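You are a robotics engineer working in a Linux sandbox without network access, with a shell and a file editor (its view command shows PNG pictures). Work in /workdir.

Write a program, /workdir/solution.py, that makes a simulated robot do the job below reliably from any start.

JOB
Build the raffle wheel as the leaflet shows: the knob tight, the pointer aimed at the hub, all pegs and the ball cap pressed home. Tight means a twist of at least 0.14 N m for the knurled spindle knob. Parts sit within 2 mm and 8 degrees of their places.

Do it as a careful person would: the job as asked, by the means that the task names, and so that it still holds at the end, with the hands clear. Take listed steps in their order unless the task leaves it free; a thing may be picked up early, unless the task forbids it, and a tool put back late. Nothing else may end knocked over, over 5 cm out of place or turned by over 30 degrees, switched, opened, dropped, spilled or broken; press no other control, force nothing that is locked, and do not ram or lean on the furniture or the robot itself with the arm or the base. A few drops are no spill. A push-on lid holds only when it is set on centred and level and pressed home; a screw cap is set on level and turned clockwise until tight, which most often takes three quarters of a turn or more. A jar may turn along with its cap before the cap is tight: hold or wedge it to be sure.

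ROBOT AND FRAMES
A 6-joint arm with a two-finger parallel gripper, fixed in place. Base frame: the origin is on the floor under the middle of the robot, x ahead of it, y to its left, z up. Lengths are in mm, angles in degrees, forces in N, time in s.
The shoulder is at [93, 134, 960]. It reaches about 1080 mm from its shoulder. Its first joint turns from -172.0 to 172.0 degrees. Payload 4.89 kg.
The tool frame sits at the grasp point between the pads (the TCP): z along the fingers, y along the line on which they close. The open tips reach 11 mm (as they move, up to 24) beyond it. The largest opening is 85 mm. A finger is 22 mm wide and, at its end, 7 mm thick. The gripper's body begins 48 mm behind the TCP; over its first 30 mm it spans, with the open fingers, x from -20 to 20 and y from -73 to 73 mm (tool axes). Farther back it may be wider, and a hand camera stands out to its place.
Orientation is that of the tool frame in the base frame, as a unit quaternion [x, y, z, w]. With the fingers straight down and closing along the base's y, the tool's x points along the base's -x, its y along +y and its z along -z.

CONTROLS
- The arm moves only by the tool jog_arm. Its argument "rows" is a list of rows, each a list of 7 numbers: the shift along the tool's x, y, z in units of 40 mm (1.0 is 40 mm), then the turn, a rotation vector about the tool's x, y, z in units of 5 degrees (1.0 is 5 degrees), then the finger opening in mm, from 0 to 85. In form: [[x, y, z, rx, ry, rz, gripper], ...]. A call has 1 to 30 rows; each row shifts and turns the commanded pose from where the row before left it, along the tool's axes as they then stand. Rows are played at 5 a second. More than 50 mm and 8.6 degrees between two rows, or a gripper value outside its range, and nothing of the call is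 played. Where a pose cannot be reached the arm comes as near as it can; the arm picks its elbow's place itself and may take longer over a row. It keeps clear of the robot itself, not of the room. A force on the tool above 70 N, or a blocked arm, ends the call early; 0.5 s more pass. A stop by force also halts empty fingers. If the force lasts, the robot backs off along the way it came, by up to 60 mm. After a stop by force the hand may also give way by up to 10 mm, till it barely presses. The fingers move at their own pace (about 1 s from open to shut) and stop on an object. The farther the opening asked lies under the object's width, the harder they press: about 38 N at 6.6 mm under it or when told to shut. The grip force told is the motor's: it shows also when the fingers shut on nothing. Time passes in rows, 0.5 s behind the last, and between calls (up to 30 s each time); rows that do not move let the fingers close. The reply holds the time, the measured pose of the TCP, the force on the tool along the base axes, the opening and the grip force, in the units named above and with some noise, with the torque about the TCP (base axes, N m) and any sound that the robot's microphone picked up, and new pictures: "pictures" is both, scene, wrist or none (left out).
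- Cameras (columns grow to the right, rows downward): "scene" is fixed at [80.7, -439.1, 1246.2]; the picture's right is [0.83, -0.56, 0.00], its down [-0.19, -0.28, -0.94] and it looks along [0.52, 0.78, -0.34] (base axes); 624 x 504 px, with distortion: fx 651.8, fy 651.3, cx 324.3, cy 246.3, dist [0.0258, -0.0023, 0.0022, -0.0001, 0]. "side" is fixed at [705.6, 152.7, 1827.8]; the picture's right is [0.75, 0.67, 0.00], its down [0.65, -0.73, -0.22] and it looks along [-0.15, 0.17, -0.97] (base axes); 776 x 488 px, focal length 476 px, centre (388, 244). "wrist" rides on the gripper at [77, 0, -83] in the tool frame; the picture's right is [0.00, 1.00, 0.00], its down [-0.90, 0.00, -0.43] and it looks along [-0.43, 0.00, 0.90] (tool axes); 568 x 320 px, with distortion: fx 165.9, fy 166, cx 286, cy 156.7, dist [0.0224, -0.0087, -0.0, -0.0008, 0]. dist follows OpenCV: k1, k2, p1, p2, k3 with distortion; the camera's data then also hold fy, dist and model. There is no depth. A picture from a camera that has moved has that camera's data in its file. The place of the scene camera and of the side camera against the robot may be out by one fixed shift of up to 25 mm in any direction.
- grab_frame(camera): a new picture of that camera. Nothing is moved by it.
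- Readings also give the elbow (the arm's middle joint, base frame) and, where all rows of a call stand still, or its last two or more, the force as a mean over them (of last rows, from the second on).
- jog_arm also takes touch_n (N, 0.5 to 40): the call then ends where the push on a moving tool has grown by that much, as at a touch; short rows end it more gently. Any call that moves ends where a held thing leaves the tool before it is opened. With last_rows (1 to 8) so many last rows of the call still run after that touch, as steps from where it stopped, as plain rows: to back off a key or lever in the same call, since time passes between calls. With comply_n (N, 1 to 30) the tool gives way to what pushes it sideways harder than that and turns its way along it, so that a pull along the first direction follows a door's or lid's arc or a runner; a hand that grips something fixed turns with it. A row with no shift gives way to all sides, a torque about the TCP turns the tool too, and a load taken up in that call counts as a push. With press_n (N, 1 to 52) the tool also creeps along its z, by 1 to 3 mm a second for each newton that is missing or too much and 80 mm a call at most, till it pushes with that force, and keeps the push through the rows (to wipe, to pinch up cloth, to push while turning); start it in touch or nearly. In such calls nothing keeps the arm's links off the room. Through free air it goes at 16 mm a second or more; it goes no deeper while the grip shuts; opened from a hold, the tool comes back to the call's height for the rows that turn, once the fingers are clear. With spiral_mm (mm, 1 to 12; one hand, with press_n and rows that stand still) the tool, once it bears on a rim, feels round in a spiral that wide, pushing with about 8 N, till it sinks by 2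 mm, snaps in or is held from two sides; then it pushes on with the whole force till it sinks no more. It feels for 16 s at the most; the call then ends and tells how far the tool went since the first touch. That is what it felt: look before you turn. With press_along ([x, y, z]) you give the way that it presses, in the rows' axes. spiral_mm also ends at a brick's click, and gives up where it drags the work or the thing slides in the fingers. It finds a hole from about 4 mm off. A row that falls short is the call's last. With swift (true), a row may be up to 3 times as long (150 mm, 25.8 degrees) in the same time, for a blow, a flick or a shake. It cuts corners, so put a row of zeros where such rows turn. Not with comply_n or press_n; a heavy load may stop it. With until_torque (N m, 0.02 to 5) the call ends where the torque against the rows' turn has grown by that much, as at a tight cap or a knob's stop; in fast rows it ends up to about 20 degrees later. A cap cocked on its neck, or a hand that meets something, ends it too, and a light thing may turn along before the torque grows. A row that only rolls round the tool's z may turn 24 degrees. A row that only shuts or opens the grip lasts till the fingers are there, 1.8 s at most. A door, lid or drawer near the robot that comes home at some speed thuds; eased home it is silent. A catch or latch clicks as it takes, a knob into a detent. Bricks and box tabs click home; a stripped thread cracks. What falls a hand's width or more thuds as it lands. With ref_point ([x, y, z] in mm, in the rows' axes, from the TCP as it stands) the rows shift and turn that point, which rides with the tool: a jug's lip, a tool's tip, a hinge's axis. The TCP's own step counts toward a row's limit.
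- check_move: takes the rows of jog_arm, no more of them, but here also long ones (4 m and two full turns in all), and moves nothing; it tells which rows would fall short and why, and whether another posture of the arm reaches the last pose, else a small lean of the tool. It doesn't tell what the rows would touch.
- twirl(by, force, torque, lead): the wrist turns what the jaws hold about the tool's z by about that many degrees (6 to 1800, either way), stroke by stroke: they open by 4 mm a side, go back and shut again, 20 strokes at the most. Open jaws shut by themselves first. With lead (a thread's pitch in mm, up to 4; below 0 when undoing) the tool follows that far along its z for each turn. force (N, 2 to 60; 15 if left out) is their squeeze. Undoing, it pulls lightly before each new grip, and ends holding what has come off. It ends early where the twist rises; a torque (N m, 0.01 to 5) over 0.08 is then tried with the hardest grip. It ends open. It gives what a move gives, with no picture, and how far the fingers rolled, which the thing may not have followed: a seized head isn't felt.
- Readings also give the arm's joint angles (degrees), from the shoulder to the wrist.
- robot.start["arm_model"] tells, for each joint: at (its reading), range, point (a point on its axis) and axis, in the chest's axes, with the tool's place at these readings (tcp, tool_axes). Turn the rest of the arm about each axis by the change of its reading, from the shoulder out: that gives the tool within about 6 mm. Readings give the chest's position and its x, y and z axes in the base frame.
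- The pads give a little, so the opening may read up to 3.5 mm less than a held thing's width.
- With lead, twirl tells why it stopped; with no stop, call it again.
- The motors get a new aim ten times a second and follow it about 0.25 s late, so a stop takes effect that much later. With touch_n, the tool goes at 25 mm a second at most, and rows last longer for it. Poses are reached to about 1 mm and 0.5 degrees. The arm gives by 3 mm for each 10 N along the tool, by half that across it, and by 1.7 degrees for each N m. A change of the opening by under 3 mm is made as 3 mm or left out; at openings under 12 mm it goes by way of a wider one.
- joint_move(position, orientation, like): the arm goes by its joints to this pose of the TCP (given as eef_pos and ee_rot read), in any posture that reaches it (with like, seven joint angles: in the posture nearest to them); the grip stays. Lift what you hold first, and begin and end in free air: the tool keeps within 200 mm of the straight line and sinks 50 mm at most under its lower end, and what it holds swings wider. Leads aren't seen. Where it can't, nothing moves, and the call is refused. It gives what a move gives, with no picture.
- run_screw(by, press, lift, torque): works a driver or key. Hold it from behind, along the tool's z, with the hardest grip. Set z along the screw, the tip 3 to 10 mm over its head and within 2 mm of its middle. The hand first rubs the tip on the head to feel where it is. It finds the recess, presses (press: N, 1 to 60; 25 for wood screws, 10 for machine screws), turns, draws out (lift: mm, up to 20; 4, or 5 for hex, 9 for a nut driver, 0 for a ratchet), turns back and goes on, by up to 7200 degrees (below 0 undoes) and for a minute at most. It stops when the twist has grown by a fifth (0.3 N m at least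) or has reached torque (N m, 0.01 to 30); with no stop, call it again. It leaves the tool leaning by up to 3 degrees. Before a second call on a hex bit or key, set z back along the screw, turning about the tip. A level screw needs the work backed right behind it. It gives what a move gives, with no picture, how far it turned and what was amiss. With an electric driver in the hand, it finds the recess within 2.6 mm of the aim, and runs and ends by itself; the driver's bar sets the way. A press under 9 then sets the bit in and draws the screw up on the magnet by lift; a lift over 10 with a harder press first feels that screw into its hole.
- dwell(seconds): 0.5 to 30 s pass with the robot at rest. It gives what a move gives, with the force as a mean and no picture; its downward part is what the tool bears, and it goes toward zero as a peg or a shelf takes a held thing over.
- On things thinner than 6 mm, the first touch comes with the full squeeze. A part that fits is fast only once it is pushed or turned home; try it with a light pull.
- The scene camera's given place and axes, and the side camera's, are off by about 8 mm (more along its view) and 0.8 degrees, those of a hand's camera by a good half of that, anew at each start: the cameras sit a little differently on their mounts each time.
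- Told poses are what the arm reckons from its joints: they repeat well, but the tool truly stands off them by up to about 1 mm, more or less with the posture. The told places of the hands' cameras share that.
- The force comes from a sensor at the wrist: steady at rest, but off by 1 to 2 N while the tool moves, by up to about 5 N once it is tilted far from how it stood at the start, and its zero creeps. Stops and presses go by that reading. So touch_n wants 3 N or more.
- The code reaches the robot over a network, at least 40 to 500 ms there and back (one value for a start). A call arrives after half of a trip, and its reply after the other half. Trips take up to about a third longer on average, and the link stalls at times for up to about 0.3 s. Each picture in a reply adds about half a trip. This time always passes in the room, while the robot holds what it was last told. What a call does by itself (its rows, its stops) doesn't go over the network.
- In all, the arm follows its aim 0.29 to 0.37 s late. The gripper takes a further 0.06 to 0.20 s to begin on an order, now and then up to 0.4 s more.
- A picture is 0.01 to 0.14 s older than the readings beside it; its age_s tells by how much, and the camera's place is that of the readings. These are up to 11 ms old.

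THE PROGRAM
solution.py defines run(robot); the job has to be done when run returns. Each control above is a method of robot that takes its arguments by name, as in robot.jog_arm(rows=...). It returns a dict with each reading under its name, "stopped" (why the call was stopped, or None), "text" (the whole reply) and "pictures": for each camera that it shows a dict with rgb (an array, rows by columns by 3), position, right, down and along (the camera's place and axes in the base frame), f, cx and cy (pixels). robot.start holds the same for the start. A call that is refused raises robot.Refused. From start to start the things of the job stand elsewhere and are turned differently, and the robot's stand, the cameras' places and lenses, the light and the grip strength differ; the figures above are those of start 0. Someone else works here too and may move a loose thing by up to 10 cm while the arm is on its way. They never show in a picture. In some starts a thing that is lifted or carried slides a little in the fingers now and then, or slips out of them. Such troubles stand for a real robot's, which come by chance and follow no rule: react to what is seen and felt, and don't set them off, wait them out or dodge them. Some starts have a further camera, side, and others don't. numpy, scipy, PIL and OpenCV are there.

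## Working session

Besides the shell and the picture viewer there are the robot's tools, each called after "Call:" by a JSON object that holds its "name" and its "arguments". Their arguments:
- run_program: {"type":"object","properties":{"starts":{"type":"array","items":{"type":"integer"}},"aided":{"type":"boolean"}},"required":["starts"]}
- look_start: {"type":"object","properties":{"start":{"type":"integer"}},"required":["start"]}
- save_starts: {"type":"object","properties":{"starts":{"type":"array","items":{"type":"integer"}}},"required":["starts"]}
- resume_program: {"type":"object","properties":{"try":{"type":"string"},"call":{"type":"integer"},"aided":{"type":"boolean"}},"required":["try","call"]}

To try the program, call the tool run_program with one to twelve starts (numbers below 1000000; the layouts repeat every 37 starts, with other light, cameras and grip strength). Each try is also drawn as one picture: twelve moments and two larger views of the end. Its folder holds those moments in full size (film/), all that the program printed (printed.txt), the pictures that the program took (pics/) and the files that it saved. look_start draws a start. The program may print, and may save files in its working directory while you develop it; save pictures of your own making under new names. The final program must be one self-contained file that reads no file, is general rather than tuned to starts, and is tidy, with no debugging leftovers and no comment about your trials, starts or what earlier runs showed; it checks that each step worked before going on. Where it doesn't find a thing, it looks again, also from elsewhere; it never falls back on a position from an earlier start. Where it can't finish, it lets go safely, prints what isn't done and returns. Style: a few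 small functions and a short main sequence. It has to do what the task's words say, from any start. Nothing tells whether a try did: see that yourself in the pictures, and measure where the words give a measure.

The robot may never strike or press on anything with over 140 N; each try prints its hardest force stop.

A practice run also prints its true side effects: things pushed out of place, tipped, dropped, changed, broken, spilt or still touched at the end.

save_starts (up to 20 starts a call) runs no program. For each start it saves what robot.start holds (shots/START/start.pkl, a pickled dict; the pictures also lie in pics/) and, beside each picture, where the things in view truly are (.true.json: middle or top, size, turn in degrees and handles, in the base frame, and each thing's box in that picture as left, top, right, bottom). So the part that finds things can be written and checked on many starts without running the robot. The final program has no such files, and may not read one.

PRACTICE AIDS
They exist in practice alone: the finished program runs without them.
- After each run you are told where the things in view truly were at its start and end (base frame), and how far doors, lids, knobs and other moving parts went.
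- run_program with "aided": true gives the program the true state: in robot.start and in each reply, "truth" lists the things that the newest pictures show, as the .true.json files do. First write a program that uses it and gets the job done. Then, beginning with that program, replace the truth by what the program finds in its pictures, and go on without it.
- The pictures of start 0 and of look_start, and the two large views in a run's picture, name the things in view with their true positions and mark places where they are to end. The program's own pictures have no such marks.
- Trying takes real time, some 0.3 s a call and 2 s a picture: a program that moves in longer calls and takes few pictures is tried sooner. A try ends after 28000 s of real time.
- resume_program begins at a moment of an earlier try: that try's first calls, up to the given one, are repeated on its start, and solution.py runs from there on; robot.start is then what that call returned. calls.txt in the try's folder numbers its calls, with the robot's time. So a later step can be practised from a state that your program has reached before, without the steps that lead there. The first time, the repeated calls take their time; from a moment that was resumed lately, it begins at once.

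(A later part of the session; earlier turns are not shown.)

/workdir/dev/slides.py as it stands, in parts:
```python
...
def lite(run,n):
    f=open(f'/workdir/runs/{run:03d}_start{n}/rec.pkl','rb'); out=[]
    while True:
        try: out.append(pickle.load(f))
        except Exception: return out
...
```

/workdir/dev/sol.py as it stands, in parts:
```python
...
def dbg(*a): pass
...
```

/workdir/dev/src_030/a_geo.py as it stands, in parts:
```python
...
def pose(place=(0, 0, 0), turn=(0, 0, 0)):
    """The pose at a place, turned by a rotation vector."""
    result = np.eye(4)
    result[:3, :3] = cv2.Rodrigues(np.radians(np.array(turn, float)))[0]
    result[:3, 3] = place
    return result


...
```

View /tmp/a.png

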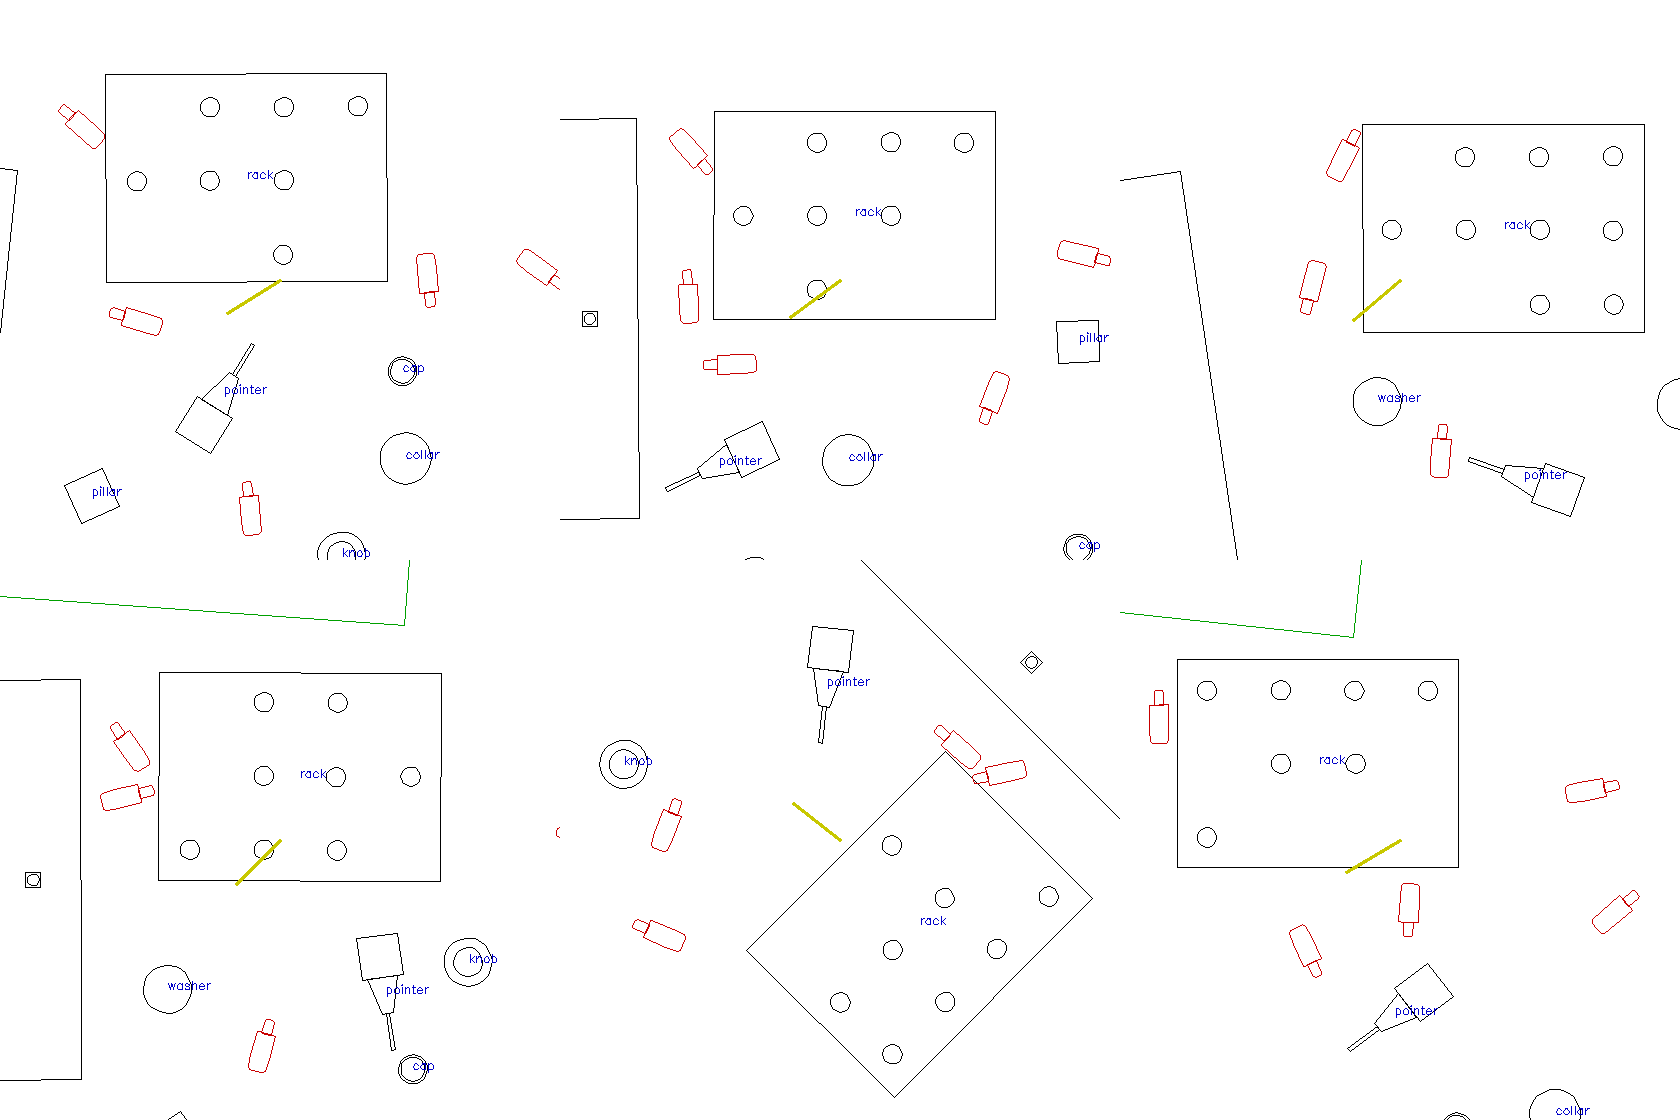

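```bash
cd /workdir && grep -B2 "no free way" runs/030_start1*/dbg.txt | cut -c6-150; cat > /tmp/t.py <<'EOF'
import sys; sys.path.insert(0,'/workdir/dev')
from slides import *
for n in (119,122,140):
    L=lite(30,n)
    for l in open(f'/workdir/runs/030_start{n}/dbg.txt'):
        if 'no free way' in l:
            i=int(l[1:].split()[0]); j=i
            while 'eef_pos' not in L[j][2]: j-=1
            r=L[j][2]; T=pose(r['eef_pos'],Rotation.from_quat(r['ee_rot']).as_rotvec(degrees=True))
            print(n,i,j,L[j][3],r['eef_pos'],T[:3,2],r['joint angles'],len(L[j][1]['rows']))
EOF
python /tmp/t.py
```

```text
030_start119/dbg.txt-[386 803] hunt [ -3.64 677.37 750.46] []
030_start119/dbg.txt-[388 809] hunt [176.36 857.37 750.46] [0.57 0.51]
030_start119/dbg.txt:[389 812] SETBACK there is no free way for the arm

030_start119/dbg.txt-[481 1011]  examine peg 0.47 [ -7.26 473.96 756.46] []
030_start119/dbg.txt-[483 1015] hunt [387.93 878.43 750.46] [0.62]
030_start119/dbg.txt:[484 1018] SETBACK there is no free way for the arm

030_start119/dbg.txt-[1139 2268]  examine peg 0.71 [311.   124.64 756.46] []
030_start119/dbg.txt-[1141 2273] hunt [398.82 885.28 750.46] [0.66 0.65]
030_start119/dbg.txt:[1142 2277] SETBACK there is no free way for the arm

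030_start119/dbg.txt-[1620 3342] comb [0.5  0.49 0.45 0.44]
030_start119/dbg.txt-[1624 3384] hunt [-11.21 702.63 750.46] []
030_start119/dbg.txt:[1625 3388] SETBACK there is no free way for the arm

030_start122/dbg.txt-[1009 1775] cap 1 [0.88]
030_start122/dbg.txt-[1009 1775] peg 1 [0.36 0.34]
030_start122/dbg.txt:[1010 1797] SETBACK there is no free way for the arm

030_start122/dbg.txt-[1243 2322] hunt [217.85 659.41 750.76] [0.16 0.15]
030_start122/dbg.txt-[1247 2332] hunt [217.85 479.41 750.76] []
030_start122/dbg.txt:[1250 2339] SETBACK there is no free way for the arm

030_start140/dbg.txt-[882 1548] cap 1 [0.71]
030_start140/dbg.txt-[882 1548] peg 1 [0.29]
030_start140/dbg.txt:[883 1567] SETBACK there is no free way for the arm
119 389 389 ['hunt', 'note_finds', 'examine', 'views_round', 'travel', 'follow', 'play'] [-17.0, 642.5, 1048.4] [ 0. -0. -1.] [85.0, 20.3, 0.0, 79.7, 99.9, 90.3, -111.0] 4
119 484 484 ['note_finds', 'examine', 'views_round', 'look_at', 'travel', 'follow', 'play'] [134.9, 641.1, 1048.5] [ 0.  0. -1.] [71.4, 19.9, 0.0, 80.2, 100.3, 90.1, -133.7] 4
119 1142 1142 ['hunt', 'note_finds', 'examine', 'views_round', 'travel', 'follow', 'play'] [379.8, 560.0, 1048.7] [ 0.  0. -1.] [48.3, 19.9, 0.0, 80.3, 100.3, 90.1, 125.3] 5
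119 1625 1625 ['run', 'survey', 'hunt', 'views_round', 'travel', 'follow', 'play'] [-49.9, 635.9, 1048.6] [-0.01 -0.   -1.  ] [87.7, 20.0, 0.0, 80.1, 100.0, 89.7, -32.5] 10
122 1010 1010 ['note_loose_parts', 'note_finds', 'examine', 'views_round', 'travel', 'follow', 'play'] [397.2, 551.1, 1048.3] [-0.  0. -1.] [46.5, 20.2, 0.0, 79.9, 99.9, 89.8, -9.7] 18
122 1250 1250 ['run', 'survey', 'hunt', 'views_round', 'travel', 'follow', 'play'] [59.5, 644.1, 1047.6] [ 0.  0. -1.] [78.1, 19.8, 0.0, 80.5, 100.4, 90.1, -108.9] 8
140 883 883 ['note_loose_parts', 'note_finds', 'examine', 'views_round', 'travel', 'follow', 'play'] [302.1, 598.6, 1048.3] [ 0.  0. -1.] [56.0, 19.9, 0.0, 80.3, 100.5, 90.1, -101.8] 10
```

```bash
cd /workdir && for n in 251 258; do echo == $n; grep -v "press\|aimed\|in hand\|refresh\|try\|grip \|slide\|twirl\| pin \|touched\|standing\|confirm\| cost \|stopover" runs/030_start$n/dbg.txt | cut -c1-150 | tail -n +6 | grep -v "rack \[\|base \[\|wheel \[\|pointer 1\|pillar 1\|cap 1" | head -44; done; echo; grep -B4 "SETBACK the base" runs/030_start253/dbg.txt | cut -c1-150
```

```text
== 251
[34 45] cal [-0.21  5.9  -5.2  -0.19 -0.01 -0.16  0.1  -0.1  -0.09  0.08] 750.29 [0.96, 0.95, 0.94, 0.93, 0.95, 0.91, 0.89, 0.96]
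[72 99] collar 1 [0.8  0.49 0.49]
[72 99] knob 1 [0.92 0.39 0.35]
[72 99] washer 1 [0.68]
[72 99] peg 6 [0.78 0.73 0.7  0.68 0.66 0.37 0.35]
[592 1026] SETBACK no peg was found
[632 1083] peg 1 [0.82]
[699 1194]   wheel off by 2.35
== 258
[34 55] cal [ 2.29  1.45  5.71 -0.34 -0.36  0.27 -0.03 -0.06 -0.16 -0.07] 751.14 [0.1, 0.72, 0.81, 0.75, 0.79, 0.74, 0.81, 0.78]
[34 55] SETBACK the pictures of the wheel do not agree
[54 83] fingers 0.78 [1.56 1.6  6.15]
[70 112] cal [ 2.37  1.62  5.59 -0.33 -0.3  -0.1   0.03 -0.07 -0.12 -0.02] 750.41 [0.75, 0.77, 0.68, 0.76, 0.72, 0.8, 0.75, 0.71]
[92 146] threaded collar 0.24 -0.01 [ 0.72  0.72 37.53]
[108 170] collar 1 [0.7  0.43 0.39]
[114 189]  examine collar 0.7 [690.19 271.72 755.41] [(0.77, 1.0), (0.3, 0.0)]
[114 189] knob 1 [0.73 0.54 0.37]
[114 189] washer 1 [0.53]
[120 211]  examine washer 0.53 [713.82 391.39 752.91] [(0.52, 1.0)]
[120 211] peg 3 [0.84 0.76 0.6  0.5  0.32]
[126 228]  examine peg 0.6 [577.23 510.14 756.41] [(0.81, -0.0)]
[168 295] SETBACK no washer was found
[192 325] threaded washer 0.36 0.02 [ 0.48 -0.76  0.51]
[208 345] knob 1 [0.74 0.41 0.41]
[208 345] washer 1 [0.56]
[214 366]  examine washer 0.56 [715.22 391.84 752.91] [(0.59, 1.0)]
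[214 366] peg 3 [0.73 0.73 0.62 0.33 0.32]
[362 722] SETBACK the peg is not where it was
[408 791]  examine pillar 0.62 [877.69 384.51 765.41] [(0.66, 1.0), (0.63, -0.0)]
[408 791] peg 2 [0.74 0.33]
[414 808]  examine peg 0.33 [896.74 388.78 756.41] [(0.33, -0.0)]
[414 808] comb [0.54 0.49 0.47 0.46]
[420 852]  examine peg 0.54 [446.69 457.1  800.22] [(0.55, -0.0)]
[426 864] SETBACK the fingers met something on their way to the peg
[472 939]  examine pillar 0.58 [877.72 383.91 765.41] [(0.7, 1.0), (0.63, -0.0)]
[472 939] peg 2 [0.71 0.3  0.29]
[478 957]  examine peg 0.3 [890.66 388.79 756.41] [(0.34, 0.0)]
[484 970]  examine peg 0.29 [790.97 150.43 756.41] []
[484 970] comb [0.53 0.53 0.52 0.52]
[490 1013]  examine peg 0.53 [334.98 504.27 776.81] [(0.49, 0.0)]
[496 1024]  examine peg 0.52 [446.99 456.66 800.22] [(0.43, -0.0), (0.35, 0.0)]
[502 1038]  examine peg 0.48 [320.39 499.86 776.81] [(0.34, -0.0)]
[506 1046] hunt [-27.07 447.02 750.41] []
[510 1059] hunt [152.93 807.02 750.41] [0.35]
[514 1071] hunt [152.93 267.02 750.41] [0.51]
[520 1081]  examine peg 0.51 [173.6   76.28 756.41] []
[524 1093] hunt [152.93 627.02 750.41] []
[528 1103] hunt [152.93 447.02 750.41] []
[532 1115] hunt [332.93 627.02 750.41] [0.71 0.69]
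[534 1120]  examine peg 0.71 [513.72 852.23 756.41] []
[538 1129] hunt [512.93 267.02 750.41] [0.4]
[542 1140] hunt [692.93 267.02 750.41] [0.68 0.43]
[548 1153]  examine peg 0.68 [464.39 100.89 756.41] []

[12 28] base []
[14 35] base []
[16 43] base []
[18 50] base []
[18 50] SETBACK the base was not found
```

```bash
cd /workdir && awk '/pillar \[.*cost/{p=1} p' runs/030_start257/dbg.txt | grep "pillar\|try\|SETBACK\| pin \|SLID\|grip\|confirm" | cut -c1-140 | head -44
```

```text
[729 1240] pillar [619.63 253.13 765.09] False cost 47.69
[731 1243]   refresh pillar 0.89 [ 0.24 -0.27 -0.  ] [ 0.   -0.    0.46]
[733 1246]   refresh pillar 0.84 [-0.01  0.43 -0.49] [ 0.   -0.    0.15]
[736 1252]   grip 25.9 [0.1, 0.2, 0.0] [0.08 0.15 0.08]
[740 1258]   pin 0.64 [ 1.13 -0.63  0.  ] base 0.79 [-0.41 -1.12 -0.  ]
[748 1269]    try 0.7 0.62 False [-0.03 -0.01 38.08] [-0.3, -0.4, -0.2]
[752 1274]   pin 0.53 [-2.34 -0.52 -0.  ] base 0.77 [-2.16 -0.41 -0.  ]
[760 1285]    try 0.39 -0.17 False [ 0.16  0.67 37.58] [0.6, 1.2, 0.4]
[764 1290]   pin 0.63 [ 2.04 -0.22 -0.  ] base 0.74 [ 0.64 -0.34 -0.  ]
[772 1302]    try -1.21 0.45 False [-0.26  0.2  37.68] [-0.1, 0.3, 0.2]
[776 1307]   pin 0.59 [-1.18 -0.36  0.  ] base 0.81 [-1.63  0.63 -0.  ]
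[784 1318]    try -0.6 0.43 False [-0.24  0.45 37.48] [0.9, 1.8, -0.1]
[788 1323]   pin 0.6 [ 0.88 -0.26 -0.  ] base 0.74 [-0.47  0.33 -0.  ]
[796 1335]    try -0.13 -1.21 False [-0.23  0.38 37.38] [0.5, 0.7, 0.0]
[800 1340]   pin 0.53 [ 0.25  0.05 -0.  ] base 0.78 [-1.2   0.42 -0.  ]
[808 1351]    try -0.28 -0.14 False [-0.15  0.23 37.68] [-0.3, 0.3, 0.2]
[812 1356]   pin 0.57 [-0.04  0.9  -0.  ] base 0.76 [-1.16  0.31 -0.  ]
[820 1367]    try 1.25 0.03 False [-0.28  0.03 37.38] [0.1, -0.6, 0.4]
[824 1372]   pin 0.57 [0.19 0.04 0.  ] base 0.78 [-1.16 -0.53 -0.  ]
[832 1384]    try -0.88 0.5 False [ 0.07  0.09 37.88] [-0.2, 0.1, 0.4]
[836 1388]   pin 0.58 [ 0.09 -0.06  0.  ] base 0.78 [-1.35 -0.52 -0.  ]
[844 1400]    try -1.17 -1.05 False [-0.62  0.35 37.88] [-0.1, 0.5, -0.1]
[848 1405]   pin 0.64 [-0.47 -0.99  0.  ] base 0.79 [-1.75 -0.8  -0.  ]
[856 1417]    try 0.01 -0.42 False [-0.74  0.16 37.48] [-1.0, -0.2, 0.3]
[857 1418] SETBACK the pillar did not go home
[883 1458] threaded pillar 0.23 0.01 [-0.07 -0.3  14.85]
[899 1479] pillar 1 [0.66 0.54]
[905 1506]  examine pillar 0.66 [619.9  253.11 765.09] [(0.82, 1.0), (0.62, 0.0)]
[905 1506] pillar [620.53 253.12 765.09] False cost 55.16
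[907 1512]   refresh pillar 0.83 [-0.35  0.08 -0.  ] [ 0.   -0.    0.68]
[909 1515]   refresh pillar 0.81 [-0.2   0.17 -0.55] [ 0.   -0.   -0.08]
[912 1521]   grip 25.9 [-0.2, -0.4, 0.1] [-0.15  0.17 -0.76]
[916 1527]   pin 0.6 [ 1.19 -0.94 -0.  ] base 0.73 [-0.11 -1.51 -0.  ]
[923 1540]    try -0.43 -0.48 True [-0.47  0.74  0.04] [0.1, 0.2, 0.1]
[926 1544]   confirm 0.8 0.68 0.68 [-0.12  1.    0.  ] 0.3
[935 1559]   grip 25.9 [0.7, -0.9, 1.8] [-0.2  -0.26 -0.67]
[939 1565]   pin 0.6 [-0.57  0.56  0.  ] base 0.73 [-1.79  2.45  0.  ]
[946 1575]    try -0.39 -0.58 True [ 0.43  0.16 -0.36] [-0.9, -0.6, 2.4]
[949 1578]   confirm 0.76 0.55 0.55 [-0.25  0.13  0.  ] 0.15
[956 1591]   grip 18.9 [-0.9, 0.3, 0.0] [0.21 0.67 0.11]
[960 1597]   pin 0.66 [-0.14  1.19  0.  ] base 0.72 [-0.91  1.19  0.  ]
[970 1608]    try 0.33 -0.17 False [ 0.23 -0.86  7.68] [-3.1, -4.7, 8.0]
[974 1613]   pin 0.63 [0.65 0.26 0.  ] base 0.77 [-0.79 -0.1  -0.  ]
[984 1624]    try -0.93 0.31 False [-0.01 -0.86  7.98] [-3.0, -4.5, 8.4]
```

```bash
cd /workdir && wc -l src/*.py
```

```text
   89 src/a_geo.py
   99 src/b_kit.py
  126 src/c_arm.py
  155 src/d_view.py
  155 src/e_spot.py
  165 src/f_bench.py
  242 src/g_survey.py
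  152 src/h_plan.py
  362 src/i_handle.py
   34 src/j_main.py
 1579 total
```

```bash
cd /workdir && cat src/h_plan.py
```

```text
# ---------------------------------------------------------------- choosing a grip

SLACKS = (12, 8, 5)  # by how much the open fingers are wider than the part, as far as there is room
LEANS = (-55, -45, -30, -15, 0, 15, 30, 45, 55)
CHANCE = np.random.default_rng(0)  # so that a second attempt differs from the first


@dataclass
class Hold:
    penalty: float
    along: float  # the point on the part's axis
    room: float  # how far below that point the fingers reach
    width: float
    yaws: np.ndarray
    leans: tuple = LEANS
    inset: float = None  # of that point from the pads' edge, if not as far as from their tip


@dataclass
class Plan:
    cost: float = np.inf
    grip: np.ndarray = None  # the tool's pose in the part's frame
    width: float = 0.0
    goal: np.ndarray = None  # where the part is taken


def cheapest(plans):
    return min(plans, key=lambda plan: plan.cost, default=Plan())


def symmetry(kind):
    """The turns about its axis that leave a part as good as it was."""
    return [level(yaw=yaw) for yaw in range(0, 360, SYMMETRY.get(kind, 15))]


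def holds(part):
    """Ways to hold a part. Where there is no room beside a lying one, it is pinched end to end."""
    along, room, width, _ = GRIPS[part.kind]
    if not part.lying:
        yaws = heading(part.pose[:, 0]) + np.arange(0, 360, {"pointer": 180, "pillar": 90}.get(part.kind, 15))
        return [Hold(0, along, room, width, yaws)]
    yaws, radius = heading(part.pose[:, 2]) + np.array([0, 180]), width / 2 - 1.2
    room, length = min(room, radius), SOLIDS[part.kind][-1][:, 2].max()
    across = [Hold(100 * (1 - share), share * along, room, width, yaws) for share in (1, 0.75, 0.45)]
    endwise = Hold(80, length / 2, room, length, yaws + 90)
    askew = replace(endwise, penalty=130, yaws=np.r_[yaws + 80, yaws + 100])
    by_the_edge = [replace(hold, penalty=hold.penalty + 30, leans=(-15, -4, 4, 15), inset=4.5)
                   for hold in (across[0], endwise)]
    by_the_tips = Hold(200, along, radius, width, yaws, (-45, 45), np.sqrt(2) * radius - 3.5)
    return [*across, endwise, *by_the_edge, askew, by_the_tips]


def grasps(part, hold, lean):
    """Tool poses that hold a part in the lowest corner of the pads."""
    sin, cos = abs(np.sin(np.radians(lean))), np.cos(np.radians(lean))
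    inset = hold.inset or min(PAD, hold.room / (2 * sin + 1e-9))
    in_pad = np.array([np.sign(lean) * (PAD - inset), 0, fingertip(hold.width) - (hold.room - inset * sin) / cos])
    return np.array([hand_pose(carry(part.pose, UP * hold.along), yaw, lean) @ pose(-in_pad) for yaw in hold.yaws])


def awkwardness(relief, kind, width, tools):
    """Besides being cramped, a tool pose is awkward when it leans otherwise than suits the kind of part."""
    cost, joints = relief.cost(tools, width + min(SLACKS), 70)
    cost += 70 * np.abs(tools[:, 2, 0] + np.sin(np.radians(GRIPS[kind][3]))) + CHANCE.uniform(0, 6, len(tools))
    cost -= 120 * (kind in PINS) * tools[:, 2, 0].clip(max=0)  # a lowered camera sees the pins badly
    return cost, np.nan_to_num(joints)


def out_of_sight(relief, part, tools):
    """Whether something hides a part from the camera on the way down to each of the tool poses."""
    sights = tools[:, :3] @ np.r_[CAMERA, 1] + UP * 50 - part.middle
    return relief.depth(part.middle + sights[:, None] * np.linspace(0.05, 0.6, 25)[:, None], 0) > 0


def best_grip(arm, relief, part, goals, upright=False):
    """The easiest way to take a part to any of the goals."""
    best = Plan()
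    for hold, lean in ((hold, lean) for hold in holds(part) for lean in ([0] if upright else hold.leans)):
        if hold.penalty > best.cost:
            continue
        tools = grasps(part, hold, lean)
        costs, joints = awkwardness(relief, part.kind, hold.width, tools)
        costs += hold.penalty + 120 * out_of_sight(relief, part, tools) + 0.1 * np.abs(joints - arm.joints).max(1)
        for pick in np.argsort(costs)[:2]:
            grip = inv(part.pose) @ tools[pick]
            ends = goals @ grip
            usable = (ends[:, 2, 2] < -0.45) & (np.abs(ends[:, 2, 1]) < 0.1)
            if costs[pick] < best.cost and usable.any():
                totals, end_joints = awkwardness(relief, part.kind, hold.width, ends[usable])
                totals = 1.5 * totals + costs[pick] + 0.1 * np.abs(end_joints - joints[pick]).max(1)
                best = cheapest([best, Plan(totals.min(), grip, hold.width, goals[usable][totals.argmin()])])
    return best


def widest_opening(relief, tool, width):
    """The opening that leaves as much room outside the fingers as between them and the part."""
    free = [slack for slack in SLACKS[:-1] if relief.depth(carry(tool, hand_points(width + slack)), slack // 2) < 0]
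    return width + max(free, default=SLACKS[-1])


def homes(bench, kind):
    """What a kind is fitted to, and the poses on that in which it is home."""
    if kind != "peg":
        return bench.one("base"), pose(SEATS[kind]) @ symmetry(kind)
    wheel = bench.one("wheel")
    seats = [pose(hole - SHANK * UP) for hole in WHEEL_HOLES]
    pegs = [peg for peg in bench.all(kind) if peg.on is wheel]
    empty = [seat for seat in seats if all(apart(peg.pose, wheel.pose @ seat) > 20 for peg in pegs)]
    return wheel, np.vstack([seat @ symmetry(kind) for seat in empty])


def best_delivery(arm, relief, part, goals):
    """The easiest way straight home; only a peg is taken there from lying, and the knob is held for turning."""
    if part.kind != "peg" and not part.upright:
        return Plan()
    return best_grip(arm, relief, part, goals, part.kind == "knob")


def best_stopover(arm, bench, part, goals):
    """The easiest way to lay a part, where something lay before, so that it can be taken on from there.

    A toppled part is stood up; one that is upside down is first laid on its side.
    """
    relief, best = bench.relief(without=part), Plan()
    upside_down = part.pose[2, 2] < -0.7
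    for place, yaw in product([part.middle, *bench.vacated], range(0, 360, 45)):
        rest = at_rest(part.kind, np.r_[place[:2], bench.table], yaw, 90 if upside_down or part.kind == "peg" else 0)
        if relief.depth(np.vstack(rest.solids), 12) < 1:
            onward = 0 if upside_down else best_delivery(arm, relief, rest, goals).cost
            if onward < best.cost:
                plan = best_grip(arm, relief, part, rest.pose @ symmetry(part.kind))
                best = cheapest([best, replace(plan, cost=plan.cost + onward)])
    return best


def best_nudge(bench, part):
    """The stroke of the shut fingertips that pushes a part to where it has most room, away from the table's edge."""
    relief, points, best, least = bench.relief(without=part), np.vstack(part.solids), None, np.inf
    ground, surroundings = bench.ground(0), np.vstack([circle(1, 0) * radius for radius in (0, 15, 30, 60)])
    for course, aside, turn, lean in product(range(0, 360, 15), (0, -6, 6), range(0, 360, 90), (0, -30)):
        way, across = level(yaw=course)[:3, :2].T
        behind = part.middle + aside * across - way * (((part.middle - points) @ way).max() + PAD + 5)
        tool = hand_pose(behind, course + turn, lean) @ pose(-UP * fingertip(0))
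        tool = raised(tool, part.foot + 2.5 - carry(tool, hand_points(0))[:, 2].min())
        stroke, end = [pose(way * run) @ tool for run in (0, 15, 30, 45)], part.middle + 38 * way
        crowding = (relief.height(end + surroundings, 6) > part.foot + 3).mean()
        cost = relief.cost(stroke, 0, 50)[0].max() + 800 * crowding + 3 * abs(aside) - lean + CHANCE.uniform(0, 20)
        if cost < least and ground.height(end, 0) > 0:
            best, least = stroke, cost
    return best
```

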